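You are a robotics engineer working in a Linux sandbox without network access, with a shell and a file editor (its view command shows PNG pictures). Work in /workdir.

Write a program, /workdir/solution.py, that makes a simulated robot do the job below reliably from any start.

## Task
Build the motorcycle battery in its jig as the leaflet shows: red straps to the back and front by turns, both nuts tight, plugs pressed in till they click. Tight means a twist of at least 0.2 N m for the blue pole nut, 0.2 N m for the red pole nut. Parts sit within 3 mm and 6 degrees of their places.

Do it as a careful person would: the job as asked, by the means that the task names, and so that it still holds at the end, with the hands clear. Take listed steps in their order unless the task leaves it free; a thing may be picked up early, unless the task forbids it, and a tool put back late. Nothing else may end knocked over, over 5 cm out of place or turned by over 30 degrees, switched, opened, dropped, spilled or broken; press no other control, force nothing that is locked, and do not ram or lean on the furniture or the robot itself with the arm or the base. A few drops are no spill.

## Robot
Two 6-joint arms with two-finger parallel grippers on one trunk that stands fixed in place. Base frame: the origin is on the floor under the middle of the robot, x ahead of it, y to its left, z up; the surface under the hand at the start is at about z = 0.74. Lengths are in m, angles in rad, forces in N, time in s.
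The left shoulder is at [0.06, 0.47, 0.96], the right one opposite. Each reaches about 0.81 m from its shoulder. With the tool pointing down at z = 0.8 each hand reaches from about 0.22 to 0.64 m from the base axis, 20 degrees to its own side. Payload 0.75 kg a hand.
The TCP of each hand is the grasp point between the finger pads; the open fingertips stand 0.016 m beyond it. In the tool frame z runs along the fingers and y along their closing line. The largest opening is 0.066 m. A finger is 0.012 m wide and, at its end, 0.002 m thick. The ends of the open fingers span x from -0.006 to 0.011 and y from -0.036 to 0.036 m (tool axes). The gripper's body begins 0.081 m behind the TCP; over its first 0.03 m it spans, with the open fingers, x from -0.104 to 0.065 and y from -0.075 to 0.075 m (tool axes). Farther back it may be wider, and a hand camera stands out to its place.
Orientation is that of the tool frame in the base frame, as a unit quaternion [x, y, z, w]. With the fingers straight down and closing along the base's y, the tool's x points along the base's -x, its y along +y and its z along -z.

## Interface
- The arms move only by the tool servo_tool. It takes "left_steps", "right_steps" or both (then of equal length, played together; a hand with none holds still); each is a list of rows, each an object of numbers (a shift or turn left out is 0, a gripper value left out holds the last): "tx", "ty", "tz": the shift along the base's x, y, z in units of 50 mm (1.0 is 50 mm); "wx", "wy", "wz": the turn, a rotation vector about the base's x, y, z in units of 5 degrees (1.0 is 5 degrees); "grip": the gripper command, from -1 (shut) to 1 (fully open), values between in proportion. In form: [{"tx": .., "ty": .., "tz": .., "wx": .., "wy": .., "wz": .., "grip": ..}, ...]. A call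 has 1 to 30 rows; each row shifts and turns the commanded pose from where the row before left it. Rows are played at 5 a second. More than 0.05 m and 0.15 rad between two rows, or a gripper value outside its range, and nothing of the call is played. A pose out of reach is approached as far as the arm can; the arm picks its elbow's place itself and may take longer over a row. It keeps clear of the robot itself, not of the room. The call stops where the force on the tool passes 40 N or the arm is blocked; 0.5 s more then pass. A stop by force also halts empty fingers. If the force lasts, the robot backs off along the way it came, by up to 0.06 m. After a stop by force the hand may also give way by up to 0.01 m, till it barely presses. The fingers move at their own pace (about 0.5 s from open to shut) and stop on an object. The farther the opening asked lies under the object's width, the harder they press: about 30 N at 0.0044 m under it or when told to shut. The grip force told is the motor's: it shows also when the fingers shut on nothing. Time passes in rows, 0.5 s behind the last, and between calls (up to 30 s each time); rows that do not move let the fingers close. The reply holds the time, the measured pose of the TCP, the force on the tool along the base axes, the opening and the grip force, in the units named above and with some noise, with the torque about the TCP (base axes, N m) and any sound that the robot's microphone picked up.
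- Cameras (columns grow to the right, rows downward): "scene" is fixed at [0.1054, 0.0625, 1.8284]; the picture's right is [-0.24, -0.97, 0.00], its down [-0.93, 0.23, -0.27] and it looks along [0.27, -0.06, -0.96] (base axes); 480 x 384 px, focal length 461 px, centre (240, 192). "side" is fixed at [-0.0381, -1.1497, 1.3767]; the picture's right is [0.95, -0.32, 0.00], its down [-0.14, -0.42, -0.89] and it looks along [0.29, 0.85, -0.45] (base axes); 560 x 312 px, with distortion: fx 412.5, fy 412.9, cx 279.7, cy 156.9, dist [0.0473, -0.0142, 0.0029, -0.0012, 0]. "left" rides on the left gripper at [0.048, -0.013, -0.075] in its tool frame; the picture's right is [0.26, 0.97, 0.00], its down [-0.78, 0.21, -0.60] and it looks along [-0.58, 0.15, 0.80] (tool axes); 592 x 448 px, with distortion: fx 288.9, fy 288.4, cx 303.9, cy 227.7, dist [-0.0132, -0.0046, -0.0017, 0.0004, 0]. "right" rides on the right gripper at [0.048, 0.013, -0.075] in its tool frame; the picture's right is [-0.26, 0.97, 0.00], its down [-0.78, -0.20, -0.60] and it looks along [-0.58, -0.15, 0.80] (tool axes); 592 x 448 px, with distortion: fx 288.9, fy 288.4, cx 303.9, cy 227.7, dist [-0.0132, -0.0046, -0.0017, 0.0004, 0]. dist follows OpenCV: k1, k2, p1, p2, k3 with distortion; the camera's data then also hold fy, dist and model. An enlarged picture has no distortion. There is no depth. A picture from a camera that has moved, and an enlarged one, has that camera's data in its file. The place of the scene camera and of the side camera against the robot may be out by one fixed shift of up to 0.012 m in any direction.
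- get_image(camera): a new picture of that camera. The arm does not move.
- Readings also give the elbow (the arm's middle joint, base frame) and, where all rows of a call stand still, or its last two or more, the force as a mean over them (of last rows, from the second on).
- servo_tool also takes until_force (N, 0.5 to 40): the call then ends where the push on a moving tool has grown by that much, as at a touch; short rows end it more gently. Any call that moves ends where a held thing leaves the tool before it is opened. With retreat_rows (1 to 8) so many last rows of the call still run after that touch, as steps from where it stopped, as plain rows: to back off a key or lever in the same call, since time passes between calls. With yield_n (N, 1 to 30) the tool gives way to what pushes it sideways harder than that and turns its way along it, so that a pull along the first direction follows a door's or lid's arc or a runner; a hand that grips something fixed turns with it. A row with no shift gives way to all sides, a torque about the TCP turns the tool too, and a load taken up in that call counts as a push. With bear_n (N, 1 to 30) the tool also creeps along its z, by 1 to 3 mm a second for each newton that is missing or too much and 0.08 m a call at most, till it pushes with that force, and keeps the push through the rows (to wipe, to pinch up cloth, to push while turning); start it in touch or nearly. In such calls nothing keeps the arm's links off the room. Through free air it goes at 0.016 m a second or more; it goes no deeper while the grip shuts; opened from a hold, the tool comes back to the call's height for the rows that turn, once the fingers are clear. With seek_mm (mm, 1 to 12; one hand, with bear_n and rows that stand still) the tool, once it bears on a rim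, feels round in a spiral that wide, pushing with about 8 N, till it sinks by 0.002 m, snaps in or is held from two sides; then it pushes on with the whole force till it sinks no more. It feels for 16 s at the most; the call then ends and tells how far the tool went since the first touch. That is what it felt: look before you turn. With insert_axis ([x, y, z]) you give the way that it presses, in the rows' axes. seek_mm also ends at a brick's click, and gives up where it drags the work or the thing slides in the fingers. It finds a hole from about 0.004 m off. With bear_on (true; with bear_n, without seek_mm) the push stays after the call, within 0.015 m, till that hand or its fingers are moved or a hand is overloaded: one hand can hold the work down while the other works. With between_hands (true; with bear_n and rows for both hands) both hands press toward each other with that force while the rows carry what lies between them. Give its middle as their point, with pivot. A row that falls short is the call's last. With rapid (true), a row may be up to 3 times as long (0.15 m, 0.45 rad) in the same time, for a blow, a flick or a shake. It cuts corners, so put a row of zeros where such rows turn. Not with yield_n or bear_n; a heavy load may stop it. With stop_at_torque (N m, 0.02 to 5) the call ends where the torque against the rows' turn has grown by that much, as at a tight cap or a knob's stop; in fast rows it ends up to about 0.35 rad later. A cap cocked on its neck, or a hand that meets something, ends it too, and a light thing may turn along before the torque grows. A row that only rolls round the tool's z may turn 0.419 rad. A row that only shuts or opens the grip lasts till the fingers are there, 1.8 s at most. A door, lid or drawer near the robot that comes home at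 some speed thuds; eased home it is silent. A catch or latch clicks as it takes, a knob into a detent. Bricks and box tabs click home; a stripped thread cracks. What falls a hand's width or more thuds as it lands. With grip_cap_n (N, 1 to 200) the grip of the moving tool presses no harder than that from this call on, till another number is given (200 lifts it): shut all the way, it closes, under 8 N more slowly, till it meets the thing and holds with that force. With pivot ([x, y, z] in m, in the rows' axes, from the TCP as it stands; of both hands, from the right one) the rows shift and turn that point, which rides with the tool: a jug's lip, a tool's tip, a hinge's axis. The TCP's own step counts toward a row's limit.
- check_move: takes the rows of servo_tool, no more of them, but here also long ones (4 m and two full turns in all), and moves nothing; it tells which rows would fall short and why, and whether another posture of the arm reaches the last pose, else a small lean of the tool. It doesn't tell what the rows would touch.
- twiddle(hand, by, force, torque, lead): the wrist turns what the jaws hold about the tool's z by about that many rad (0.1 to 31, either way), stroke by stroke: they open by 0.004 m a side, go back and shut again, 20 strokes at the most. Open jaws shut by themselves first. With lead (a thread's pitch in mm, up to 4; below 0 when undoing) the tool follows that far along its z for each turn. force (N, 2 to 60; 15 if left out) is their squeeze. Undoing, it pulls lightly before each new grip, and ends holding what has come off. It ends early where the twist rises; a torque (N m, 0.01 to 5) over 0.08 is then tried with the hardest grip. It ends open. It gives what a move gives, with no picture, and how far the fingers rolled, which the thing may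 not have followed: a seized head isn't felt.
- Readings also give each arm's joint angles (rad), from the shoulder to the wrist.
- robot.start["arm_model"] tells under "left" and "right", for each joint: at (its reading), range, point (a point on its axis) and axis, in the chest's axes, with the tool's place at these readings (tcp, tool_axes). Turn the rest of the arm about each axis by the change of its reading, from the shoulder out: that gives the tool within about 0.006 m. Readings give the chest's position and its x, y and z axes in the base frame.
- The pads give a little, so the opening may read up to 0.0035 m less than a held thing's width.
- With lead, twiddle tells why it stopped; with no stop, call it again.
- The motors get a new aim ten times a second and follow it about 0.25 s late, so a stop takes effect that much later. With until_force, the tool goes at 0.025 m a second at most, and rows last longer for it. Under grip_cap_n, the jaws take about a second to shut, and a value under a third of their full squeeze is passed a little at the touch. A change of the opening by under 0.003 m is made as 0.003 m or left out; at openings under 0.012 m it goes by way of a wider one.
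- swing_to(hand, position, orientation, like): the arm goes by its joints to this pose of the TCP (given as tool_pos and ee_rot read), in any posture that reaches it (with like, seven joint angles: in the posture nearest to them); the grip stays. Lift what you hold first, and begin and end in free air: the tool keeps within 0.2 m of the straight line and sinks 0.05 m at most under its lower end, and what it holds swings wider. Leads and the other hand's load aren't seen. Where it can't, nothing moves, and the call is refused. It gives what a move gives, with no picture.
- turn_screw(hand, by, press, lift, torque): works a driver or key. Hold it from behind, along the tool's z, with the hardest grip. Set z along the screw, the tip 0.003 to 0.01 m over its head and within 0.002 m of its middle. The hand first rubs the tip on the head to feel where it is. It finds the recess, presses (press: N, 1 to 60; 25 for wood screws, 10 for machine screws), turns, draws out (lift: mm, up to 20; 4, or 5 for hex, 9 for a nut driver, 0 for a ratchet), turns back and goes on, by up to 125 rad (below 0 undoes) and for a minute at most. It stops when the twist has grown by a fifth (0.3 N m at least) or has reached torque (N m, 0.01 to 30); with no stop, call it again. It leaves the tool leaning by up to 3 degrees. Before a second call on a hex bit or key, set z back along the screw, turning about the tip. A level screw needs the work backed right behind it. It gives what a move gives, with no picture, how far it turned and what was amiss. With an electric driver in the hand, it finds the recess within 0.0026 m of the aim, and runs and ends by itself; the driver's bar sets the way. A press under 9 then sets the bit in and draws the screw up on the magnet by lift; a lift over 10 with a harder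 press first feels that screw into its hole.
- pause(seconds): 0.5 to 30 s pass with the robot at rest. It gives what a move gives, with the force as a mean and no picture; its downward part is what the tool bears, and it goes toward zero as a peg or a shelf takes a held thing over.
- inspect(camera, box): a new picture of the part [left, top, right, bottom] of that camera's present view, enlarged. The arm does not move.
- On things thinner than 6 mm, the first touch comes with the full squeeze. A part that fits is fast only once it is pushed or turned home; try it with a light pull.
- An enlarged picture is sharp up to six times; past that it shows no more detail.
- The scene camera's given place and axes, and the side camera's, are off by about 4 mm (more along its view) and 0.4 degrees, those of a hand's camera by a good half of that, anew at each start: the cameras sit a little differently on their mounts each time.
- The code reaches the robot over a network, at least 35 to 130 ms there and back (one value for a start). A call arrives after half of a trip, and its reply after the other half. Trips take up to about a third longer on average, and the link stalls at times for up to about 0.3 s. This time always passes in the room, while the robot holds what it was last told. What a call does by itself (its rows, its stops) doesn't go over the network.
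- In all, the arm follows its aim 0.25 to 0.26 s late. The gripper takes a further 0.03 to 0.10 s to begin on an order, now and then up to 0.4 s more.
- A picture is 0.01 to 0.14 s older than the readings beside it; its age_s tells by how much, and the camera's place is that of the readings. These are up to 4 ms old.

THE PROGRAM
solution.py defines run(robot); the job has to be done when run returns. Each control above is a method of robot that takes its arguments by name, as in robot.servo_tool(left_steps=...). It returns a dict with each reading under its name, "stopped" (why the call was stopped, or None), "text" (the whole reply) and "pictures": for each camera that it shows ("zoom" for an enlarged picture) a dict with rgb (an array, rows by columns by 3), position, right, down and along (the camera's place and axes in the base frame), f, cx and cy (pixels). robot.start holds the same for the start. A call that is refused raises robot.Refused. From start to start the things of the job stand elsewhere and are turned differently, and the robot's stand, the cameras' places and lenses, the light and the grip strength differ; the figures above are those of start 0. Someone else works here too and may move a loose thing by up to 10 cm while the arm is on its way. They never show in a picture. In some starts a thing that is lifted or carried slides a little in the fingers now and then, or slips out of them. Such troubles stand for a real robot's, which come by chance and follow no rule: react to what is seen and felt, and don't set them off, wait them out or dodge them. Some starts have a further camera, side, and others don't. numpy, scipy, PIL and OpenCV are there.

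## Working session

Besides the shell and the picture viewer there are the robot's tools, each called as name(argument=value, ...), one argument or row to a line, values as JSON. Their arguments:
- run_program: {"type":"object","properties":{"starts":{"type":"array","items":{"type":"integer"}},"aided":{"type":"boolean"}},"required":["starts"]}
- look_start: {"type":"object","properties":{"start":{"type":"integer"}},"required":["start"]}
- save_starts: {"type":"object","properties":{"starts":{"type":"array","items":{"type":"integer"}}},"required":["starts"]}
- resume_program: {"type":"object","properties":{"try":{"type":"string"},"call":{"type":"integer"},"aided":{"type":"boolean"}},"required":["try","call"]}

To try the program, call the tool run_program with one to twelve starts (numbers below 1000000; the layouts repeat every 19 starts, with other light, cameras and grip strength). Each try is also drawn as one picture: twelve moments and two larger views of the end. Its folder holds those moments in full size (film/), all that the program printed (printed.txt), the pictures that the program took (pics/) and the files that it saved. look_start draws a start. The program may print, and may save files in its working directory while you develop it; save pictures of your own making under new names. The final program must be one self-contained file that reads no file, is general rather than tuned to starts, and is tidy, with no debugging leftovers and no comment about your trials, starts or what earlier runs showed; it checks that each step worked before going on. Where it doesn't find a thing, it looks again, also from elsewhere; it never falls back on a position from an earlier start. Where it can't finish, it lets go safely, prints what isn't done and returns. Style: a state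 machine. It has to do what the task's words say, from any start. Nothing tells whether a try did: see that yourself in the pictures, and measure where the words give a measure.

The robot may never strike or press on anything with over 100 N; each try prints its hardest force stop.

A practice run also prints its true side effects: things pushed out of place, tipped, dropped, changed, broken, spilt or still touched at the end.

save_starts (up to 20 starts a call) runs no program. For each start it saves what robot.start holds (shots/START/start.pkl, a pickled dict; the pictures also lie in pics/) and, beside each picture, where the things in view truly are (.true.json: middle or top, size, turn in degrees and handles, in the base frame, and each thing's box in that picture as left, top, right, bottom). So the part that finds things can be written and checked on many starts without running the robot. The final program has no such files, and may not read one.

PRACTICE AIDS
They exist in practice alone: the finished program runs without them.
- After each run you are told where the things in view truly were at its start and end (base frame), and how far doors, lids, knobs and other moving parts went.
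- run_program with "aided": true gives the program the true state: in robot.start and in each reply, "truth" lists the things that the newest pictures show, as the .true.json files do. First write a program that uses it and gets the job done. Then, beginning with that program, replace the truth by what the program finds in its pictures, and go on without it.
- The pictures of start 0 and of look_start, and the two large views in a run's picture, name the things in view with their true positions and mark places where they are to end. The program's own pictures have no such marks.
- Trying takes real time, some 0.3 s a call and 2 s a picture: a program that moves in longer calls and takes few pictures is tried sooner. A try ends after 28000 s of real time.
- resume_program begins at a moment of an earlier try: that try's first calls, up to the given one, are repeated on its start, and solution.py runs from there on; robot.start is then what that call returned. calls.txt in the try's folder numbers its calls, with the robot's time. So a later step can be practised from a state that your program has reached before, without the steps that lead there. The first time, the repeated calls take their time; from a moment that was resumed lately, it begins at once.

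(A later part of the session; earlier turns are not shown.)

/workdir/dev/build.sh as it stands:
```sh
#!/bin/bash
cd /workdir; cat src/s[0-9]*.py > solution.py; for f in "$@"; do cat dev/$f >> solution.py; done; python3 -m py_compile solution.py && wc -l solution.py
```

```bash
cd /workdir && dev/build.sh w.py && cat dev/sum.py dev/show.sh dev/ed.py
```

```text
2252 solution.py
"""one line per troubled step of some runs"""
import sys,re,glob
AB={'the part slipped from the fingers over its seat':'slipseat','the part slipped from the fingers':'slip','the part is not where it was':'gone','the fingers missed the part':'MISS','the part needs another hold':'rehold','no way to move the part':'NOWAY','no such part is in sight':'NOSIGHT','the hand did not get there':'BLOCK','the part is not home':'nothome','the part is not at its seat':'notseat','the part does not go in':'NOTIN','the part has slid too far in the fingers':'slid'}
for d in sorted(sum((glob.glob('/workdir/runs/'+a+'*') for a in sys.argv[1:]),[])):
    print(d[14:]); cur=None; ev=[]; n0=0
    def flush():
        if any(not e.startswith('>') for e in ev): print('  %s %s: %s'%(n0,cur,' '.join(ev)))
    for l in open(d+'/log.txt'):
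        w=l.split()
        if w[0]!='#': continue
        if w[1]=='==':
            name=' '.join(w[4:-4]); n=w[2]
            if name!=cur: flush(); cur,ev,n0=name,[],n
        elif w[1]=='SETBACK': t=' '.join(w[2:]); ev.append(AB.get(t,t))
        elif w[1]=='DROP': ev.append('D')
        elif w[1]=='SKIP': ev.append('***SKIP***')
        elif w[1]=='lost' and ev and 'tilt' in l: m=re.search(r'\[(.*)\] tilt (\d+)',l); ev.append('(%s t%s)'%(','.join('%d'%round(float(x)*1000) for x in m[1].split()),m[2]))
        elif w[1]=='move' and ev: m=re.search(r'(True|False) tilt (\d+)',l); ev.append('>%s:%s%s%s%s'%(n,m[2],'e'*('ends' in l),'w'*('wide' in l),'' if m[1]=='True' else 'r'))
        elif w[1]=='move': ev.append('>')
    flush()
show () 
{ 
    awk -v a=$2 -v b=$3 '$1+0>=a && $1+0<=b && $1!="#"' runs/$1/log.txt | sed 's/| q\[.*//; s/, /,/g' | cut -c1-200
}
notes () 
{ 
    grep '^#' runs/$1/log.txt | grep -v ' scan \|sight_case\|find_fingers' | awk -v a=$2 -v b=$3 '$2=="=="{on=($3>=a && $3<=b)} on' | sed 's/  */ /g; s/^# //' | cut -c1-150
}
def sub(f,a,b,n=1):
    p='/workdir/src/'+[x for x in __import__('os').listdir('/workdir/src') if x.startswith(f)][0]; t=open(p).read()
    assert t.count(a)>=1,(f,a)
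    assert n==0 or t.count(a)==n,(f,a,t.count(a))
    open(p,'w').write(t.replace(a,b))
def between(f,a,b,new):
    p='/workdir/src/'+[x for x in __import__('os').listdir('/workdir/src') if x.startswith(f)][0]; t=open(p).read()
    assert t.count(a)==1,(f,a,t.count(a)); i=t.index(a); j=t.index(b,i+len(a)) if b else len(t)
    open(p,'w').write(t[:i]+new+t[j:])
```

run_program(
  starts=[38,39,40,41,42,43,44,45],
  aided=true,
)

```text
start 38: the program ran to its end; ended at 1497 s after 764 calls; force stops 0; side effects: none; picture: runs/033_start38/film.png
truly, at the start (base frame, m): minus end group middle [0.39, 0.302, 0.816], turned -90.0 degrees; small plate group middle [0.39, 0.41, 0.8], turned -90.0 degrees; small plate group middle [0.39, 0.23, 0.8], turned -90.0 degrees; small plate group middle [0.39, 0.338, 0.8], turned -90.0 degrees; small plate group middle [0.39, 0.266, 0.8], turned -90.0 degrees; plus end group middle [0.39, 0.374, 0.816], turned 90.0 degrees; small battery cover middle [0.424, -0.155, 0.758], turned -174.0 degrees; post seal middle [0.257, 0.112, 0.744], turned -129.0 degrees; terminal bush middle [0.246, -0.205, 0.744], turned 84.0 degrees; post seal middle [0.337, -0.44, 0.744], turned 69.0 degrees; terminal bush middle [0.519, 0.029, 0.744], turned -179.0 degrees; blue pole nut middle [0.377, -0.248, 0.747], turned 30.0 degrees; red pole nut middle [0.305, -0.234, 0.747], turned -73.0 degrees; filler plug middle [0.294, -0.313, 0.759], turned -90.0 degrees; filler plug middle [0.33, -0.313, 0.759], turned -90.0 degrees; filler plug middle [0.366, -0.313, 0.759], turned -90.0 degrees
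truly, at the end (base frame, m): minus end group middle [0.41, 0.098, 0.823], turned -90.0 degrees; small plate group middle [0.41, 0.029, 0.806], turned 90.0 degrees; small plate group middle [0.411, 0.051, 0.806], turned -90.0 degrees; small plate group middle [0.411, 0.075, 0.806], turned 90.0 degrees; small plate group middle [0.409, 0.006, 0.806], turned -90.0 degrees; plus end group middle [0.41, -0.017, 0.823], turned 90.0 degrees; small battery cover middle [0.411, 0.04, 0.86], turned -90.0 degrees; post seal middle [0.391, 0.098, 0.87], turned -25.0 degrees; terminal bush middle [0.391, 0.098, 0.878], turned 5.0 degrees; post seal middle [0.391, -0.017, 0.87], turned -41.0 degrees; terminal bush middle [0.391, -0.017, 0.878], turned -172.0 degrees; blue pole nut middle [0.391, 0.098, 0.89], turned -53.0 degrees; red pole nut middle [0.391, -0.017, 0.89], turned -38.0 degrees; filler plug middle [0.432, 0.029, 0.879], turned -120.0 degrees; filler plug middle [0.432, 0.006, 0.879], turned 30.0 degrees; filler plug middle [0.432, -0.017, 0.879], turned 29.0 degrees
The battery is built.
{'FIND_FIXTURES': 1, 'CALIBRATE': 1, 'SURVEY': 2, 'CHOOSE': 21, 'PICK': 20, 'FIT': 19, 'CHECK': 19, 'TIGHTEN': 2, 'FINISH': 1} 1544 s

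start 39: the program ran to its end; ended at 1580 s after 781 calls; force stops 0; side effects: none; picture: runs/033_start39/film.png
truly, at the start (base frame, m): minus end group middle [0.39, 0.402, 0.816], turned -90.0 degrees; small plate group middle [0.39, 0.51, 0.8], turned -90.0 degrees; small plate group middle [0.39, 0.33, 0.8], turned -90.0 degrees; small plate group middle [0.39, 0.438, 0.8], turned -90.0 degrees; small plate group middle [0.39, 0.366, 0.8], turned -90.0 degrees; plus end group middle [0.39, 0.474, 0.816], turned 90.0 degrees; small battery cover middle [0.44, -0.093, 0.758], turned 110.0 degrees; post seal middle [0.463, -0.219, 0.744], turned -83.0 degrees; terminal bush middle [0.35, -0.344, 0.744], turned 19.0 degrees; post seal middle [0.238, -0.145, 0.744], turned -172.0 degrees; terminal bush middle [0.31, 0.114, 0.744], turned -156.0 degrees; blue pole nut middle [0.338, -0.092, 0.747], turned -84.0 degrees; red pole nut middle [0.24, -0.031, 0.747], turned -63.0 degrees; filler plug middle [0.294, -0.213, 0.759], turned -90.0 degrees; filler plug middle [0.33, -0.213, 0.759], turned -90.0 degrees; filler plug middle [0.366, -0.213, 0.759], turned -90.0 degrees
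truly, at the end (base frame, m): minus end group middle [0.409, 0.198, 0.823], turned -90.0 degrees; small plate group middle [0.41, 0.129, 0.806], turned 91.0 degrees; small plate group middle [0.409, 0.152, 0.806], turned -90.0 degrees; small plate group middle [0.41, 0.175, 0.806], turned 91.0 degrees; small plate group middle [0.41, 0.106, 0.806], turned -90.0 degrees; plus end group middle [0.411, 0.084, 0.823], turned 90.0 degrees; small battery cover middle [0.41, 0.14, 0.86], turned -90.0 degrees; post seal middle [0.392, 0.083, 0.87], turned 48.0 degrees; terminal bush middle [0.392, 0.083, 0.878], turned -46.0 degrees; post seal middle [0.39, 0.198, 0.87], turned 108.0 degrees; terminal bush middle [0.39, 0.198, 0.878], turned -27.0 degrees; blue pole nut middle [0.39, 0.198, 0.89], turned -166.0 degrees; red pole nut middle [0.392, 0.084, 0.89], turned -41.0 degrees; filler plug middle [0.431, 0.129, 0.879], turned -134.0 degrees; filler plug middle [0.431, 0.106, 0.879], turned 59.0 degrees; filler plug middle [0.431, 0.083, 0.879], turned 120.0 degrees
The battery is built.
{'FIND_FIXTURES': 1, 'CALIBRATE': 1, 'SURVEY': 1, 'CHOOSE': 21, 'PICK': 20, 'FIT': 19, 'CHECK': 19, 'TIGHTEN': 2, 'SET_DOWN': 1, 'FINISH': 1} 1577 s

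start 40: the program ran to its end; ended at 1563 s after 809 calls; force stops 0; side effects: none; picture: runs/033_start40/film.png
truly, at the start (base frame, m): minus end group middle [0.39, 0.352, 0.816], turned -90.0 degrees; small plate group middle [0.39, 0.46, 0.8], turned -90.0 degrees; small plate group middle [0.39, 0.28, 0.8], turned -90.0 degrees; small plate group middle [0.39, 0.388, 0.8], turned -90.0 degrees; small plate group middle [0.39, 0.316, 0.8], turned -90.0 degrees; plus end group middle [0.39, 0.424, 0.816], turned 90.0 degrees; small battery cover middle [0.497, -0.121, 0.758], turned 79.0 degrees; post seal middle [0.261, 0.068, 0.744], turned -98.0 degrees; terminal bush middle [0.282, 0.151, 0.744], turned 107.0 degrees; post seal middle [0.546, 0.062, 0.744], turned 155.0 degrees; terminal bush middle [0.282, -0.011, 0.744], turned 77.0 degrees; blue pole nut middle [0.372, -0.127, 0.747], turned -94.0 degrees; red pole nut middle [0.255, -0.061, 0.747], turned -69.0 degrees; filler plug middle [0.294, -0.263, 0.759], turned -90.0 degrees; filler plug middle [0.33, -0.263, 0.759], turned -90.0 degrees; filler plug middle [0.366, -0.263, 0.759], turned -90.0 degrees
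truly, at the end (base frame, m): minus end group middle [0.41, 0.149, 0.823], turned -90.0 degrees; small plate group middle [0.41, 0.079, 0.806], turned 90.0 degrees; small plate group middle [0.41, 0.103, 0.806], turned -90.0 degrees; small plate group middle [0.41, 0.125, 0.806], turned 90.0 degrees; small plate group middle [0.41, 0.057, 0.806], turned -90.0 degrees; plus end group middle [0.411, 0.033, 0.823], turned 90.0 degrees; small battery cover middle [0.411, 0.09, 0.86], turned -90.0 degrees; post seal middle [0.391, 0.148, 0.87], turned -23.0 degrees; terminal bush middle [0.391, 0.148, 0.878], turned 138.0 degrees; post seal middle [0.392, 0.034, 0.87], turned 155.0 degrees; terminal bush middle [0.392, 0.033, 0.878], turned 61.0 degrees; blue pole nut middle [0.391, 0.149, 0.89], turned -166.0 degrees; red pole nut middle [0.392, 0.034, 0.89], turned 124.0 degrees; filler plug middle [0.432, 0.079, 0.879], turned -136.0 degrees; filler plug middle [0.432, 0.056, 0.879], turned -127.0 degrees; filler plug middle [0.432, 0.033, 0.879], turned -15.0 degrees
The battery is built.
{'FIND_FIXTURES': 1, 'CALIBRATE': 1, 'SURVEY': 2, 'CHOOSE': 23, 'PICK': 22, 'FIT': 19, 'CHECK': 19, 'LOST': 1, 'SET_DOWN': 1, 'TIGHTEN': 2, 'FINISH': 1} 1595 s

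start 41: the program ran to its end; ended at 1593 s after 816 calls; force stops 0; side effects: none; picture: runs/033_start41/film.png
truly, at the start (base frame, m): minus end group middle [0.44, 0.302, 0.816], turned -90.0 degrees; small plate group middle [0.44, 0.41, 0.8], turned -90.0 degrees; small plate group middle [0.44, 0.23, 0.8], turned -90.0 degrees; small plate group middle [0.44, 0.338, 0.8], turned -90.0 degrees; small plate group middle [0.44, 0.266, 0.8], turned -90.0 degrees; plus end group middle [0.44, 0.374, 0.816], turned 90.0 degrees; small battery cover middle [0.331, -0.038, 0.758], turned 67.0 degrees; post seal middle [0.47, -0.105, 0.744], turned 80.0 degrees; terminal bush middle [0.37, -0.448, 0.744], turned -120.0 degrees; post seal middle [0.565, 0.091, 0.744], turned 84.0 degrees; terminal bush middle [0.517, -0.203, 0.744], turned -9.0 degrees; blue pole nut middle [0.427, -0.217, 0.747], turned -124.0 degrees; red pole nut middle [0.507, -0.244, 0.747], turned -98.0 degrees; filler plug middle [0.344, -0.313, 0.759], turned -90.0 degrees; filler plug middle [0.38, -0.313, 0.759], turned -90.0 degrees; filler plug middle [0.416, -0.313, 0.759], turned -90.0 degrees
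truly, at the end (base frame, m): minus end group middle [0.461, 0.098, 0.823], turned -91.0 degrees; small plate group middle [0.461, 0.029, 0.806], turned 91.0 degrees; small plate group middle [0.46, 0.053, 0.806], turned -90.0 degrees; small plate group middle [0.461, 0.075, 0.806], turned 90.0 degrees; small plate group middle [0.461, 0.006, 0.806], turned -90.0 degrees; plus end group middle [0.461, -0.017, 0.823], turned 89.0 degrees; small battery cover middle [0.461, 0.04, 0.86], turned -90.0 degrees; post seal middle [0.442, -0.017, 0.87], turned 34.0 degrees; terminal bush middle [0.442, -0.017, 0.878], turned -163.0 degrees; post seal middle [0.442, 0.098, 0.87], turned -174.0 degrees; terminal bush middle [0.442, 0.098, 0.878], turned 95.0 degrees; blue pole nut middle [0.442, 0.098, 0.89], turned 106.0 degrees; red pole nut middle [0.442, -0.017, 0.89], turned 130.0 degrees; filler plug middle [0.482, 0.028, 0.879], turned -136.0 degrees; filler plug middle [0.482, 0.005, 0.879], turned -107.0 degrees; filler plug middle [0.482, -0.018, 0.879], turned -16.0 degrees
The battery is built.
{'FIND_FIXTURES': 1, 'CALIBRATE': 1, 'SURVEY': 1, 'CHOOSE': 21, 'PICK': 20, 'FIT': 19, 'CHECK': 19, 'TIGHTEN': 2, 'SET_DOWN': 1, 'FINISH': 1} 1692 s

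start 42: the program ran to its end; ended at 1703 s after 892 calls; force stops 0; side effects: none; picture: runs/033_start42/film.png
truly, at the start (base frame, m): minus end group middle [0.44, 0.452, 0.816], turned -90.0 degrees; small plate group middle [0.44, 0.56, 0.8], turned -90.0 degrees; small plate group middle [0.44, 0.38, 0.8], turned -90.0 degrees; small plate group middle [0.44, 0.488, 0.8], turned -90.0 degrees; small plate group middle [0.44, 0.416, 0.8], turned -90.0 degrees; plus end group middle [0.44, 0.524, 0.816], turned 90.0 degrees; small battery cover middle [0.533, -0.018, 0.758], turned -38.0 degrees; post seal middle [0.564, 0.119, 0.744], turned 154.0 degrees; terminal bush middle [0.421, 0.001, 0.744], turned -146.0 degrees; post seal middle [0.342, 0.134, 0.744], turned -109.0 degrees; terminal bush middle [0.569, 0.173, 0.744], turned -99.0 degrees; blue pole nut middle [0.306, -0.043, 0.747], turned -84.0 degrees; red pole nut middle [0.353, 0.004, 0.747], turned -122.0 degrees; filler plug middle [0.344, -0.163, 0.759], turned -90.0 degrees; filler plug middle [0.38, -0.163, 0.759], turned -90.0 degrees; filler plug middle [0.416, -0.163, 0.759], turned -90.0 degrees
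truly, at the end (base frame, m): minus end group middle [0.46, 0.246, 0.823], turned -90.0 degrees; small plate group middle [0.46, 0.177, 0.806], turned 90.0 degrees; small plate group middle [0.459, 0.201, 0.806], turned -91.0 degrees; small plate group middle [0.46, 0.225, 0.806], turned 90.0 degrees; small plate group middle [0.46, 0.156, 0.806], turned -90.0 degrees; plus end group middle [0.46, 0.132, 0.823], turned 89.0 degrees; small battery cover middle [0.46, 0.189, 0.86], turned -90.0 degrees; post seal middle [0.441, 0.132, 0.87], turned -96.0 degrees; terminal bush middle [0.441, 0.246, 0.878], turned -84.0 degrees; post seal middle [0.441, 0.246, 0.87], turned 154.0 degrees; terminal bush middle [0.441, 0.132, 0.878], turned 47.0 degrees; blue pole nut middle [0.441, 0.246, 0.89], turned -166.0 degrees; red pole nut middle [0.441, 0.132, 0.89], turned -102.0 degrees; filler plug middle [0.481, 0.131, 0.879], turned -134.0 degrees; filler plug middle [0.481, 0.154, 0.879], turned -136.0 degrees; filler plug middle [0.481, 0.177, 0.879], turned -150.0 degrees
The battery is built.
{'FIND_FIXTURES': 1, 'CALIBRATE': 1, 'SURVEY': 2, 'CHOOSE': 26, 'PICK': 25, 'FIT': 21, 'CHECK': 20, 'LOST': 1, 'SET_DOWN': 2, 'TIGHTEN': 2, 'FINISH': 1} 1720 s

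start 43: the program ran to its end; ended at 1532 s after 796 calls; force stops 0; side effects: none; picture: runs/033_start43/film.png
truly, at the start (base frame, m): minus end group middle [0.39, 0.302, 0.816], turned -90.0 degrees; small plate group middle [0.39, 0.41, 0.8], turned -90.0 degrees; small plate group middle [0.39, 0.23, 0.8], turned -90.0 degrees; small plate group middle [0.39, 0.338, 0.8], turned -90.0 degrees; small plate group middle [0.39, 0.266, 0.8], turned -90.0 degrees; plus end group middle [0.39, 0.374, 0.816], turned 90.0 degrees; small battery cover middle [0.545, -0.305, 0.758], turned 92.0 degrees; post seal middle [0.491, -0.025, 0.744], turned 79.0 degrees; terminal bush middle [0.25, 0.012, 0.744], turned -24.0 degrees; post seal middle [0.308, -0.051, 0.744], turned 8.0 degrees; terminal bush middle [0.31, 0.137, 0.744], turned 137.0 degrees; blue pole nut middle [0.282, -0.216, 0.747], turned -140.0 degrees; red pole nut middle [0.227, -0.105, 0.747], turned -92.0 degrees; filler plug middle [0.294, -0.313, 0.759], turned -90.0 degrees; filler plug middle [0.33, -0.313, 0.759], turned -90.0 degrees; filler plug middle [0.366, -0.313, 0.759], turned -90.0 degrees
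truly, at the end (base frame, m): minus end group middle [0.41, 0.097, 0.823], turned -91.0 degrees; small plate group middle [0.41, 0.029, 0.806], turned 90.0 degrees; small plate group middle [0.411, 0.051, 0.806], turned -90.0 degrees; small plate group middle [0.411, 0.074, 0.806], turned 90.0 degrees; small plate group middle [0.41, 0.006, 0.806], turned -90.0 degrees; plus end group middle [0.41, -0.018, 0.823], turned 89.0 degrees; small battery cover middle [0.411, 0.039, 0.86], turned -90.0 degrees; post seal middle [0.391, -0.019, 0.87], turned 4.0 degrees; terminal bush middle [0.391, -0.019, 0.878], turned -150.0 degrees; post seal middle [0.391, 0.097, 0.87], turned 64.0 degrees; terminal bush middle [0.391, 0.097, 0.878], turned 171.0 degrees; blue pole nut middle [0.392, 0.097, 0.89], turned -80.0 degrees; red pole nut middle [0.391, -0.018, 0.89], turned 93.0 degrees; filler plug middle [0.432, 0.028, 0.879], turned -120.0 degrees; filler plug middle [0.432, 0.005, 0.879], turned 29.0 degrees; filler plug middle [0.432, -0.018, 0.879], turned 29.0 degrees
The battery is built.
{'FIND_FIXTURES': 1, 'CALIBRATE': 1, 'SURVEY': 3, 'CHOOSE': 24, 'PICK': 22, 'FIT': 20, 'CHECK': 19, 'TIGHTEN': 3, 'LOST': 1, 'SET_DOWN': 1, 'FINISH': 1} 1519 s

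start 44: the program ran to its end; ended at 1648 s after 840 calls; force stops 0; side effects: none; picture: runs/033_start44/film.png
truly, at the start (base frame, m): minus end group middle [0.39, 0.352, 0.816], turned -90.0 degrees; small plate group middle [0.39, 0.46, 0.8], turned -90.0 degrees; small plate group middle [0.39, 0.28, 0.8], turned -90.0 degrees; small plate group middle [0.39, 0.388, 0.8], turned -90.0 degrees; small plate group middle [0.39, 0.316, 0.8], turned -90.0 degrees; plus end group middle [0.39, 0.424, 0.816], turned 90.0 degrees; small battery cover middle [0.477, -0.177, 0.758], turned 100.0 degrees; post seal middle [0.223, -0.28, 0.744], turned 173.0 degrees; terminal bush middle [0.228, -0.122, 0.744], turned 140.0 degrees; post seal middle [0.397, -0.06, 0.744], turned 34.0 degrees; terminal bush middle [0.443, -0.287, 0.744], turned -51.0 degrees; blue pole nut middle [0.274, -0.066, 0.747], turned -120.0 degrees; red pole nut middle [0.271, -0.141, 0.747], turned -71.0 degrees; filler plug middle [0.294, -0.263, 0.759], turned -90.0 degrees; filler plug middle [0.33, -0.263, 0.759], turned -90.0 degrees; filler plug middle [0.366, -0.263, 0.759], turned -90.0 degrees
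truly, at the end (base frame, m): minus end group middle [0.41, 0.148, 0.823], turned -91.0 degrees; small plate group middle [0.411, 0.078, 0.806], turned 90.0 degrees; small plate group middle [0.41, 0.103, 0.806], turned -90.0 degrees; small plate group middle [0.41, 0.126, 0.806], turned 90.0 degrees; small plate group middle [0.41, 0.056, 0.806], turned -90.0 degrees; plus end group middle [0.41, 0.033, 0.823], turned 89.0 degrees; small battery cover middle [0.411, 0.091, 0.86], turned -90.0 degrees; post seal middle [0.391, 0.033, 0.87], turned 51.0 degrees; terminal bush middle [0.391, 0.148, 0.878], turned 127.0 degrees; post seal middle [0.391, 0.148, 0.87], turned 32.0 degrees; terminal bush middle [0.391, 0.033, 0.878], turned -132.0 degrees; blue pole nut middle [0.391, 0.148, 0.89], turned 110.0 degrees; red pole nut middle [0.391, 0.033, 0.89], turned -52.0 degrees; filler plug middle [0.432, 0.079, 0.879], turned -120.0 degrees; filler plug middle [0.432, 0.056, 0.879], turned 30.0 degrees; filler plug middle [0.432, 0.033, 0.879], turned -16.0 degrees
The battery is built.
{'FIND_FIXTURES': 1, 'CALIBRATE': 1, 'SURVEY': 3, 'CHOOSE': 22, 'PICK': 21, 'FIT': 20, 'CHECK': 19, 'LOST': 2, 'TIGHTEN': 2, 'FINISH': 1} 1692 s

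start 45: the program ran to its end; ended at 1674 s after 814 calls; force stops 0; side effects: none; picture: runs/033_start45/film.png
truly, at the start (base frame, m): minus end group middle [0.39, 0.402, 0.816], turned -90.0 degrees; small plate group middle [0.39, 0.51, 0.8], turned -90.0 degrees; small plate group middle [0.39, 0.33, 0.8], turned -90.0 degrees; small plate group middle [0.39, 0.438, 0.8], turned -90.0 degrees; small plate group middle [0.39, 0.366, 0.8], turned -90.0 degrees; plus end group middle [0.39, 0.474, 0.816], turned 90.0 degrees; small battery cover middle [0.574, -0.096, 0.758], turned -165.0 degrees; post seal middle [0.365, -0.006, 0.744], turned -58.0 degrees; terminal bush middle [0.45, -0.241, 0.744], turned 79.0 degrees; post seal middle [0.235, 0.134, 0.744], turned -78.0 degrees; terminal bush middle [0.248, 0.047, 0.744], turned 102.0 degrees; blue pole nut middle [0.298, -0.039, 0.747], turned -114.0 degrees; red pole nut middle [0.457, -0.169, 0.747], turned -93.0 degrees; filler plug middle [0.294, -0.213, 0.759], turned -90.0 degrees; filler plug middle [0.33, -0.213, 0.759], turned -90.0 degrees; filler plug middle [0.366, -0.213, 0.759], turned -90.0 degrees
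truly, at the end (base frame, m): minus end group middle [0.409, 0.199, 0.823], turned -90.0 degrees; small plate group middle [0.41, 0.13, 0.806], turned 90.0 degrees; small plate group middle [0.41, 0.153, 0.806], turned -90.0 degrees; small plate group middle [0.41, 0.176, 0.806], turned 90.0 degrees; small plate group middle [0.409, 0.107, 0.806], turned -90.0 degrees; plus end group middle [0.411, 0.084, 0.823], turned 90.0 degrees; small battery cover middle [0.41, 0.141, 0.86], turned -89.0 degrees; post seal middle [0.392, 0.083, 0.87], turned -40.0 degrees; terminal bush middle [0.392, 0.083, 0.878], turned 46.0 degrees; post seal middle [0.39, 0.198, 0.87], turned 67.0 degrees; terminal bush middle [0.39, 0.198, 0.878], turned 84.0 degrees; blue pole nut middle [0.39, 0.199, 0.89], turned -8.0 degrees; red pole nut middle [0.392, 0.084, 0.89], turned 165.0 degrees; filler plug middle [0.431, 0.13, 0.879], turned -105.0 degrees; filler plug middle [0.432, 0.107, 0.879], turned -136.0 degrees; filler plug middle [0.432, 0.084, 0.879], turned 120.0 degrees
The battery is built.
{'FIND_FIXTURES': 1, 'CALIBRATE': 1, 'SURVEY': 1, 'CHOOSE': 22, 'PICK': 21, 'FIT': 19, 'CHECK': 19, 'TIGHTEN': 2, 'SET_DOWN': 2, 'FINISH': 1} 1708 s
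```

```bash
cd /workdir && python3 dev/sum.py 033; grep -h 'screw_on' runs/033*/log.txt | cut -c1-80
```

```text
033_start38
  390 blue nut on the minus post: > gone >409:0
033_start39
033_start40
  210 plate group in cell 4: > slip (-24,370,60 t0) >227:0
  351 seal on the plus post: > MISS >367:0
033_start41
033_start42
  294 seal on the minus post: > nothome >320:0
  395 bush on the plus post: > MISS >411:0 MISS >426:0 slip (110,57,8 t90) >455:90r >474:90
033_start43
  267 seal on the minus post: > gone >284:0
  490 red nut on the plus post: > the nut is not tight
  730 plug in cell 1: > slip (19,-6,139 t0) >754:90r >770:90
033_start44
  160 plate group in cell 3: > slip (-109,101,54 t0) >179:0
  285 plus end group in cell 6: > slip (-25,339,76 t0) >309:0
033_start45
# screw_on True lean 0 7.9..2.6 h 7.6
# screw_on True lean 0 9.7..4.5 h 8.0
# screw_on True lean 0 7.9..2.6 h 7.4
# screw_on True lean 0 7.9..2.6 h 7.8
# screw_on True lean 0 7.9..2.6 h 7.5
# screw_on True lean 0 7.9..2.6 h 7.6
# screw_on True lean 0 8.1..2.9 h 7.5
# screw_on True lean 14 8.1..6.0 h 7.7
# screw_on True lean 0 8.1..2.9 h 7.5
# screw_on True lean 0 7.9..2.6 h 8.0
# screw_on True lean 0 7.9..2.6 h 7.7
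# screw_on True lean 0 9.7..4.5 h 7.7
# screw_on True lean 0 7.9..2.6 h 7.4
# screw_on True lean 0 7.9..2.6 h 7.8
# screw_on True lean 0 8.1..2.9 h 7.3
# screw_on True lean 0 7.9..2.6 h 7.8
```

View /workdir/runs/033_start42/film.png

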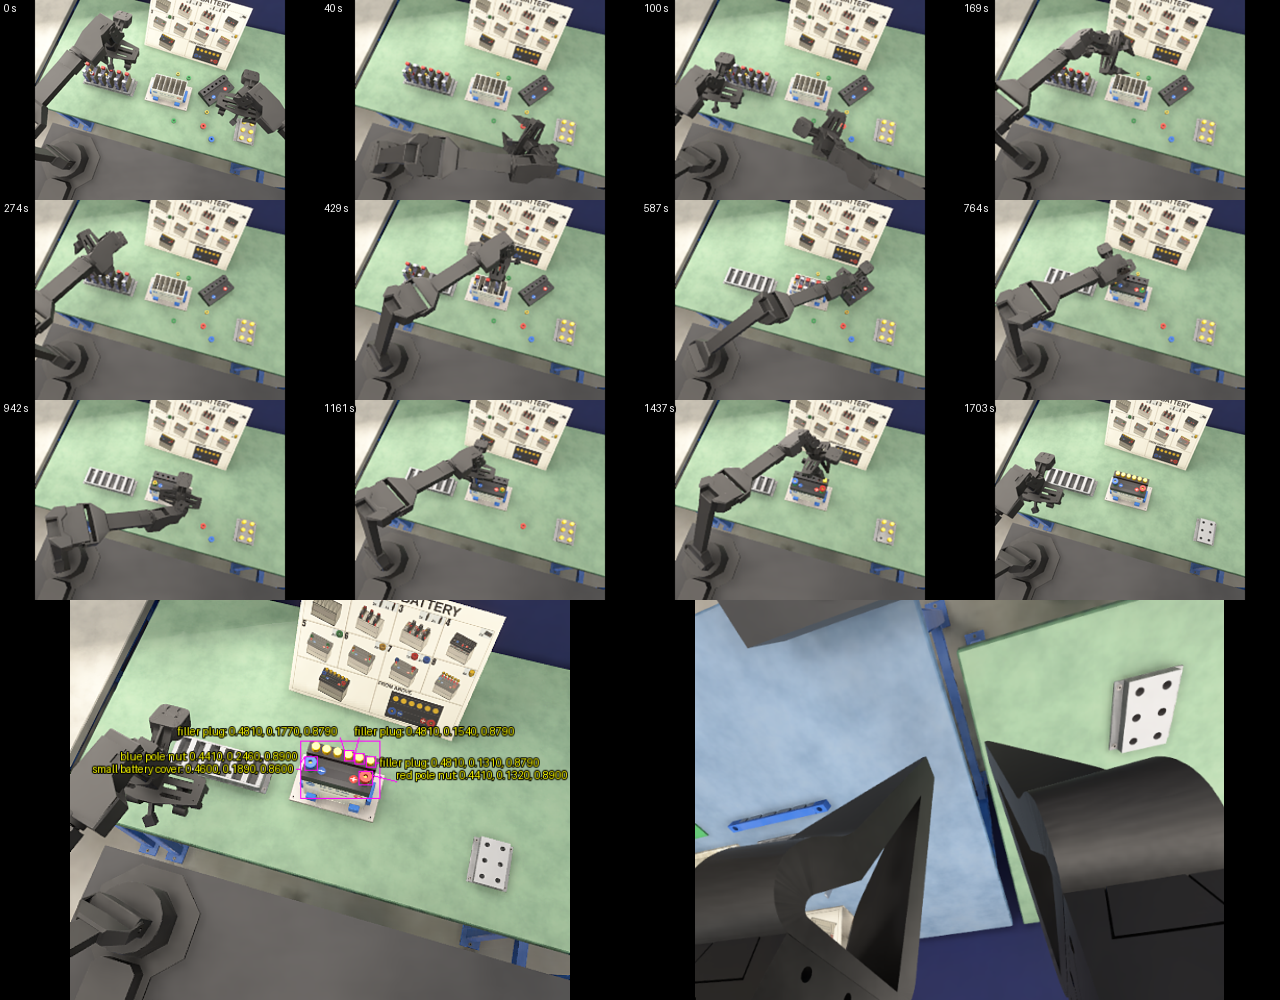

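```bash
cd /workdir && . dev/show.sh; notes 033_start43 490 580; notes 033_start42 294 340; notes 033_start42 395 430; notes 033_start40 351 370
```

```text
== 490 CHOOSE red nut on the plus post 1067s cpu 127 250MB
move right lean 10 cost 0.4 True tilt 0 [ 0.2298 -0.1091 0.7401] [ 0.3939 -0.0224 0.8819]
== 490 PICK red nut on the plus post 1067s cpu 127 250MB
157 pick red nut 0.94 66 [ 0.9 -1.2 0.2 0. 0.1 0. ] true [0.227, -0.105, 0.747] tilt 0 off [ 4. -5. 1.]
158 pick red nut 0.94 66 [ 0.9 -1.2 0.2 0. 0.4 0. ] true [0.227, -0.105, 0.747] tilt 0 off [ 4. -5. 1.]
reach_down True [ 0.6 1.3 -0.9]
== 502 FIT red nut on the plus post 1082s cpu 128 250MB
159 inspect_hold red nut 0.87 49 [-0.8 -0.7 0.3 0.3 0.6 -0. ] true [0.392, -0.02, 0.93] tilt 0 off [ 3. -4. 0.]
160 register cover 0.86 40 [-0.9 0.8 1.2 -0. 0.1 -0.4] true [0.409, 0.04, 0.86] tilt 0 off [ 3. -4. 0.]
161 post_shift 0.64 17 [ 0.1 -0.2 -0. -0. -0. -0. ] 
tap [-2.3 -0.3 10.4] aim [-2.8 2.8] entry 9.5
162 inspect_hold red nut 0.86 48 [-0.1 -0.1 0.3 -0.2 -0.5 0.1] true [0.386, -0.014, 0.911] tilt 1 off [ 2. -5. 0.]
tap [-1.2 -0.8 7. ] aim [0. 0.] entry 9.5
== 521 CHECK red nut on the plus post 1105s cpu 128 250MB
163 check red nut 0.77 49 [-0.2 -0.7 7.3 0.2 -0.2 -0. ] true [0.39, -0.018, 0.898] tilt 0 off [ 3. -4. 0.]
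== 522 TIGHTEN red nut on the plus post 1106s cpu 128 250MB
164 register cover 0.86 112 [ 0.2 0.3 0.2 -0.2 0. -0.5] true [0.409, 0.04, 0.86] tilt 0 off [ 4. -5. -1.]
165 find_nut red nut 0.91 63 [ 0.3 -0.8 -0.1 0.2 -0.1 0. ] true [0.39, -0.018, 0.898] tilt 0 off [ 4. -5. -0.]
reach_down False [0.5 0. 4.2]
166 register cover 0.85 114 [ 0.1 0.5 0.3 -0.2 0.1 -0.5] true [0.409, 0.04, 0.86] tilt 0 off [ 4. -4. -1.]
167 find_nut red nut 0.92 64 [ 0.4 -0.9 -0.1 0.1 -0.1 0. ] true [0.39, -0.018, 0.898] tilt 0 off [ 4. -4. -0.]
SETBACK the nut is not tight
== 535 CHOOSE red nut on the plus post 1117s cpu 130 250MB
== 535 TIGHTEN red nut on the plus post 1117s cpu 130 250MB
168 register cover 0.85 100 [ 0.2 0.2 0.4 -0.2 0. -0.5] true [0.409, 0.04, 0.86] tilt 0 off [ 4. -5. -1.]
169 find_nut red nut 0.91 63 [ 0.3 -0.8 -0.3 0.2 -0.1 0. ] true [0.39, -0.018, 0.898] tilt 0 off [ 4. -5. -0.]
reach_down True [ 0.1 -0.5 -0.7]
screw_on True lean 0 9.7..4.5 h 7.7
170 register cover 0.70 64 [-0.2 -0.1 0.2 -0. -0. -0.5] true [0.41, 0.04, 0.86] tilt 0 off [ 3. -5. -1.]
171 find_nut red nut 0.80 51 [-0.6 -0.1 -6.2 -0.2 -0.3 -0. ] true [0.39, -0.018, 0.89] tilt 0 off [ 2. -4. 1.]
== 294 CHOOSE seal on the minus post 838s cpu 168 228MB
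move left lean 10 cost 0.7 True tilt 0 [0.3378 0.1279 0.7394] [0.4357 0.2431 0.8651]
== 294 PICK seal on the minus post 840s cpu 170 228MB
111 pick seal 0.97 67 [-1.1 2. -0.1 -0. -0.1 -0. ] true [0.342, 0.134, 0.744] tilt 0 off [-5. -4. -1.]
112 pick seal 0.97 67 [-1.1 2. -0.2 -0.2 -0.3 -0. ] true [0.342, 0.134, 0.744] tilt 0 off [-5. -4. -1.]
reach_down True [-1. 0.9 -0.9]
== 306 FIT seal on the minus post 852s cpu 170 228MB
113 inspect_hold seal 0.51 12 [-0.7 -0.6 -0. -0.6 0.5 0. ] true [0.441, 0.249, 0.926] tilt 0 off [-6. -5. -2.]
114 register cover 0.89 95 [-1.7 -0.6 0.2 0.1 0.1 0. ] true [0.459, 0.189, 0.86] tilt 0 off [-6. -4. -1.]
115 post_shift 0.89 30 [-0.3 0.4 -0. 0. -0. -0. ] 
tap [-0.6 0.5 14.5] aim [0. 0.] entry 26.5
push_home 12.9 False
== 318 CHECK seal on the minus post 873s cpu 171 228MB
116 register cover 0.91 89 [-1.7 -0.5 0.2 0. 0. -0. ] true [0.459, 0.19, 0.86] tilt 0 off [-6. -5. -1.]
117 check seal 0.73 43 [-0.9 1.2 14.3 0.1 -0.1 -0. ] true [0.439, 0.248, 0.884] tilt 0 off [-6. -4. -0.]
SETBACK the part is not home
== 320 CHOOSE seal on the minus post 875s cpu 171 228MB
move left lean 5 cost 0.7 True tilt 0 [0.4357 0.2431 0.8794] [0.4357 0.2431 0.8651]
== 320 PICK seal on the minus post 876s cpu 173 228MB
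118 pick seal 0.82 46 [-2.1 0.4 0.5 0.2 0. 0. ] true [0.439, 0.248, 0.884] tilt 0 off [-5. -5. -0.]
119 pick seal 0.86 50 [-2.1 0.5 0.8 1.1 0.1 0. ] true [0.439, 0.248, 0.884] tilt 0 off [-5. -4. 0.]
reach_down True [-0.4 0.8 -0.5]
== 330 FIT seal on the minus post 887s cpu 173 228MB
120 inspect_hold seal 0.82 34 [ 0. 0.1 -0.3 0.4 -0.2 0. ] true [0.441, 0.248, 0.925] tilt 1 off [-5. -5. -0.]
121 register cover 0.77 64 [-1. -0.6 0. 0.1 0. -0.1] true [0.459, 0.19, 0.86] tilt 0 off [-5. -5. -1.]
122 post_shift 0.73 18 [-0.2 -0.3 0. 0. -0. 0. ] 
tap [-0.3 -1.1 14.3] aim [0. 0.] entry 26.5
push_home 0.8 False
== 395 CHOOSE bush on the plus post 1000s cpu 187 228MB
move left lean -20 cost 3.4 True tilt 0 [0.5609 0.1689 0.7399] [0.4354 0.1281 0.873 ]
== 395 PICK bush on the plus post 1002s cpu 189 228MB
136 pick bush 0.89 58 [ 3. -0.1 -0.1 0.1 0. 0. ] true [0.569, 0.173, 0.744] tilt 0 off [-5. -4. 0.]
137 pick bush 0.93 61 [ 2.9 0. -0.1 1.1 0.3 0. ] true [0.569, 0.173, 0.744] tilt 0 off [-5. -4. 0.]
reach_down False [-0.1 1.5 9.7]
SETBACK the fingers missed the part
== 411 CHOOSE bush on the plus post 1015s cpu 189 228MB
move left lean 0 cost 3.0 True tilt 0 [0.5639 0.1688 0.7398] [0.4354 0.1281 0.873 ]
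== 411 PICK bush on the plus post 1016s cpu 191 228MB
138 pick bush 0.95 65 [ 0.2 -0.3 -0.3 0. -0.1 0. ] true [0.569, 0.173, 0.744] tilt 0 off [-5. -5. -0.]
139 pick bush 0.95 64 [ 0.3 -0.3 -0.4 0.1 -0.3 0. ] true [0.569, 0.173, 0.744] tilt 0 off [-5. -5. -0.]
reach_down False [0.2 0.2 9.6]
SETBACK the fingers missed the part
== 426 CHOOSE bush on the plus post 1028s cpu 191 228MB
move left lean 20 cost 3.2 True tilt 0 [0.5641 0.1685 0.7395] [0.4354 0.1281 0.873 ]
== 426 PICK bush on the plus post 1030s cpu 193 228MB
140 pick bush 0.94 63 [-1.3 -0.7 -0.1 -0.2 0.1 -0. ] true [0.569, 0.173, 0.744] tilt 0 off [-6. -5. -0.]
141 pick bush 0.95 65 [-1.3 -0.8 -0.2 -0.6 0.6 -0. ] true [0.569, 0.173, 0.744] tilt 0 off [-6. -5. -0.]
reach_down True [-0.5 0.9 1.4]
== 351 CHOOSE seal on the plus post 893s cpu 159 229MB
move left lean -25 cost 2.5 True tilt 0 [0.5481 0.0633 0.7395] [0.3941 0.032 0.8649]
== 351 PICK seal on the plus post 894s cpu 160 229MB
152 pick seal 0.96 64 [-0. -2.1 -0. -0. 0. 0. ] true [0.546, 0.062, 0.744] tilt 0 off [ 2. -1. -1.]
153 pick seal 0.96 64 [-0. -2.1 -0. -0. 0.1 0. ] true [0.546, 0.062, 0.744] tilt 0 off [ 2. -1. -1.]
reach_down False [ 1.5 -0.8 5.1]
SETBACK the fingers missed the part
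== 367 CHOOSE seal on the plus post 906s cpu 161 229MB
move left lean 29 cost 2.6 True tilt 0 [0.5481 0.0612 0.7394] [0.3941 0.032 0.8649]
== 367 PICK seal on the plus post 907s cpu 161 229MB
154 pick seal 0.98 67 [ 0.3 -0.4 -0. 0.1 0. -0. ] true [0.546, 0.062, 0.744] tilt 0 off [ 2. -1. -1.]
155 pick seal 0.98 67 [ 0.3 -0.3 0. 0.4 0. -0. ] true [0.546, 0.062, 0.744] tilt 0 off [ 2. -1. -1.]
reach_down True [-0.7 0.1 -1.2]
```

```bash
cd /workdir && . dev/show.sh; show 033_start43 523 535; echo; show 033_start42 396 426;echo; show 033_start40 352 366; echo; show 033_start42 310 318
```

```text
523 1026 r  g0.01 | [387.1,-23.3,945.5] F[0.0,0.1,-1.4] T0.02 o33.0 |  
524 1032 r  24x[4.4,3.4,-5.1,-17.3,-0.7,149.3] | [391.8,-16.7,954.4] F[-3.1,-4.0,-1.6] T-0.01 o33.0 |  
527 1034 r  4x[-2.6,-0.8,-23.1,0.1,-0.6,0.2] | [390.1,-21.0,916.6] F[4.4,5.3,0.5] T-0.01 o33.0 |  
528 1035 r  2x[1.2,2.3,13.3,1.0,-0.9,-0.0] | [389.9,-18.1,927.7] F[0.9,-0.3,-1.1] T-0.02 o33.0 |  
529 1036 r  2x[1.2,-2.6,-6.5,0.4,0.0,-0.3] | [390.5,-20.2,924.3] F[4.5,5.3,0.8] T0.02 o33.0 |  
530 1038 r until_f=6 5x[-0.7,-0.0,-25.4,-1.0,0.9,0.1] | [390.2,-19.2,915.1] F[0.2,1.0,0.9] T0.0 o33.0 |  
531 1038 r until_f=6 2x[0.8,-0.6,0.2,-0.2,-0.3,0.0] | [390.9,-19.6,915.6] F[1.2,1.7,1.7] T-0.03 o33.0 |  
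532 1039 r  g0.01 | [390.9,-19.7,915.4] F[0.5,1.4,-0.8] T0.03 o33.0 |  
533 1041 r  5x[0.4,0.6,42.7,0.6,-0.4,0.0] | [392.0,-18.2,957.2] F[-3.2,-3.9,-0.9] T0.03 o33.0 |  

396 773 l  1x[-1.5,0.7,11.7,0.1,0.3,0.0] | [433.7,252.8,936.0] F[0.7,0.3,-1.6] T-0.02 o22.8 |  
397 774 l  g-0.12 | [433.8,252.9,937.2] F[0.1,0.6,-1.2] T0.01 o28.8 |  
398 776 l  12x[133.6,-70.4,-3.7,-27.7,12.2,13.1] | [569.0,181.8,941.2] F[-4.7,2.1,-0.4] T0.02 o28.8 |  
399 779 l  8x[1.4,-5.2,-147.8,2.1,4.0,0.0] | [571.7,178.6,796.9] F[0.1,0.0,1.0] T-0.04 o28.8 |  
401 780 l  4x[0.5,5.6,-30.3,0.8,0.9,0.4] | [569.1,182.1,764.7] F[-2.9,1.5,0.9] T-0.02 o28.8 |  
402 781 l  2x[5.7,-2.6,13.1,-1.5,-1.1,0.1] | [572.3,181.6,767.2] F[-0.9,0.1,-0.5] T0.01 o28.8 |  
403 782 l  2x[1.8,-0.6,8.6,-0.6,-0.3,-0.0] | [573.2,180.5,772.3] F[4.2,-2.3,-0.8] T0.0 o28.8 |  
404 783 l  2x[-2.3,-2.4,-2.6,1.3,-0.7,-0.3] | [570.3,180.0,765.2] F[6.7,-2.8,-1.7] T-0.04 o28.8 |  
405 784 l  2x[6.5,1.6,8.0,-1.0,-1.0,0.3] | [573.6,180.5,768.6] F[0.4,-0.1,-1.3] T0.0 o28.8 |  
406 785 l  2x[-0.2,-0.4,3.6,-0.1,0.1,-0.3] | [575.3,180.0,773.3] F[2.7,-1.5,-2.0] T-0.05 o28.8 |  
407 787 l until_f=6 5x[-4.7,-2.3,-23.7,0.7,0.8,-0.3] | [577.9,178.8,770.7] F[0.6,-0.3,0.5] T-0.04 o28.8 |  
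408 789 l until_f=6 4x[0.2,0.4,-0.1,0.0,-0.0,0.0] | [576.4,177.8,768.6] F[-4.8,2.4,0.0] T0.01 o28.8 |  
409 790 l  2x[-1.9,5.4,3.2,0.5,1.2,0.2] | [574.0,181.3,770.5] F[-4.6,1.8,-0.1] T0.03 o28.8 |  
410 790 l  g-0.12 | [574.2,181.3,770.8] F[-4.3,1.5,-0.4] T0.03 o28.8 |  
411 792 l  6x[3.8,-1.8,58.4,-0.7,-1.6,-0.1] | [574.8,181.3,809.6] F[0.0,0.0,-1.9] T0.02 o28.8 |  
412 796 l  6x[-5.3,3.5,126.4,-3.3,-5.3,-0.2] | [576.5,181.6,942.0] F[5.8,-2.7,-0.2] T0.02 o28.8 |  
413 796 l  g-0.12 | [576.0,182.0,942.2] F[1.8,-1.8,-0.4] T0.01 o28.8 |  
414 799 l  11x[-6.7,-8.3,-4.4,20.1,-23.2,-55.0] | [569.2,174.9,936.8] F[6.2,-2.8,0.1] T0.01 o28.8 |  
415 801 l  8x[6.1,1.5,-151.1,3.0,5.1,0.9] | [572.7,176.4,805.0] F[1.2,-0.6,1.2] T0.01 o28.8 |  
417 803 l  5x[0.2,-5.2,-25.8,0.2,0.3,-0.2] | [574.1,174.0,775.5] F[-4.7,2.4,0.3] T-0.04 o28.8 |  
418 804 l  2x[-1.4,-0.2,-4.5,-0.2,-0.4,-0.3] | [568.3,175.8,756.6] F[6.3,-2.8,-0.6] T-0.04 o28.8 |  
419 805 l  2x[5.3,0.7,9.4,-0.8,-0.8,0.4] | [571.7,174.4,764.5] F[2.3,-1.0,-1.7] T0.04 o28.8 |  
420 806 l  2x[2.6,-0.7,7.4,-0.1,-0.6,-0.0] | [574.4,173.7,770.7] F[3.2,-1.8,-0.5] T0.0 o28.8 |  
421 808 l until_f=6 4x[-7.2,0.4,-24.8,1.1,1.4,-0.2] | [572.9,173.8,764.4] F[-0.3,0.8,0.7] T0.01 o28.8 |  
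422 809 l until_f=6 2x[4.3,0.8,3.8,-0.6,-0.5,0.2] | [576.1,173.6,766.5] F[-3.7,3.1,0.0] T-0.01 o28.8 |  
423 810 l  2x[-5.5,-0.7,3.1,0.6,1.0,-0.3] | [572.5,174.5,769.2] F[-4.9,2.7,-0.1] T0.01 o28.8 |  
424 811 l  2x[0.3,0.1,-2.5,0.2,-0.2,-0.1] | [572.9,174.2,768.7] F[1.2,-0.5,0.8] T0.02 o28.8 |  
425 812 l  g-0.12 | [572.8,174.3,768.7] F[-0.4,0.6,-0.6] T-0.02 o28.8 |  
426 814 l  6x[3.6,-2.1,58.2,-0.9,-1.5,-0.1] | [572.0,174.2,805.5] F[0.7,-0.5,-1.4] T-0.03 o28.8 |  

352 719 l  1x[0.5,-0.3,19.3,-0.1,-0.1,0.1] | [395.3,143.9,939.4] F[-0.5,-0.2,-0.8] T0.0 o27.0 |  
353 720 l  g0.00 | [395.2,143.8,941.2] F[0.1,-0.3,-1.4] T0.0 o33.0 |  
354 725 l  21x[150.3,-69.0,-10.6,-29.8,46.9,126.1] | [546.2,72.0,935.6] F[-4.7,2.9,-1.1] T0.03 o33.0 |  
355 727 l  8x[0.3,-0.0,-153.8,0.7,1.8,-0.4] | [545.5,73.0,785.5] F[0.7,-0.2,0.2] T-0.02 o33.0 |  
357 729 l  3x[-5.0,-4.2,-23.5,0.1,0.5,-0.7] | [540.8,72.1,759.5] F[-2.7,1.4,0.8] T-0.02 o33.0 |  
358 730 l  2x[8.4,-0.5,14.2,-1.4,-1.0,0.3] | [545.2,68.7,768.5] F[-3.5,2.8,0.0] T-0.01 o33.0 |  
359 730 l  2x[2.4,0.8,6.9,0.1,-0.4,-0.4] | [546.8,71.0,768.9] F[-2.4,0.5,0.3] T0.02 o33.0 |  
360 732 l  2x[-4.8,-1.2,-6.9,0.6,-0.6,0.2] | [543.8,71.2,760.5] F[3.4,-2.1,-1.3] T-0.03 o33.0 |  
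361 732 l  2x[5.4,0.4,8.2,-0.8,-0.4,0.4] | [545.2,71.4,762.3] F[-0.7,-0.4,-1.6] T0.02 o33.0 |  
362 734 l until_f=6 3x[-4.7,-1.7,-22.8,0.5,0.3,-0.3] | [546.5,70.6,757.9] F[-3.7,2.2,0.6] T-0.01 o33.0 |  
363 735 l until_f=6 2x[0.4,0.8,-0.4,0.3,-0.2,-0.1] | [547.6,69.7,757.8] F[-3.9,2.4,0.3] T0.04 o33.0 |  
364 736 l  2x[-3.7,2.6,-1.7,0.5,1.1,0.0] | [544.6,71.3,755.2] F[-0.2,-0.1,-0.6] T0.03 o33.0 |  
365 737 l  2x[6.6,-5.5,19.9,-1.5,-1.6,0.1] | [546.6,69.6,759.3] F[0.4,0.0,-1.3] T0.03 o33.0 |  
366 738 l  g0.00 | [546.7,69.5,759.6] F[0.5,-0.7,-1.7] T0.03 o33.0 |  

311 636 l  6x[-3.7,-1.0,-26.9,1.0,-0.2,-0.5] | [440.4,249.3,916.1] F[0.3,0.7,0.7] T0.01 o17.3 |  
312 640 l until_f=5 11x[1.2,1.6,-16.8,-0.2,0.2,0.5] | [440.5,249.3,899.6] F[0.4,-0.7,0.5] T0.01 o18.9 |  
313 641 l until_f=6 14x[-0.1,0.2,-20.0,0.0,-0.0,0.1] | [440.3,249.2,898.2] F[0.2,-0.6,-0.6] T0.0 o18.9 | stopped in row 4: force 
314 642 l until_f=7 12x[-2.1,-0.9,-25.0,0.5,0.9,-0.2] | [440.2,248.8,898.0] F[1.5,0.1,3.0] T0.0 o18.9 | stopped in row 3: force 
315 644 l until_f=6 12x[-1.7,0.5,-24.9,0.3,0.7,0.1] | [439.8,249.0,898.0] F[0.5,0.2,-0.3] T0.0 o18.9 | stopped in row 3: force 
316 645 l until_f=7 12x[-1.2,0.7,-24.8,0.3,0.6,0.2] | [439.9,248.9,898.1] F[1.8,-1.1,4.1] T-0.04 o18.9 | stopped in row 4: force 
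317 646 l  g-0.18 | [439.5,249.6,897.8] F[2.0,-0.2,0.9] T-0.04 o26.9 |  
318 648 l  5x[0.0,0.6,41.9,-0.2,-0.7,-0.1] | [438.7,250.8,929.5] F[0.5,0.8,-1.1] T-0.01 o26.9 |  
```

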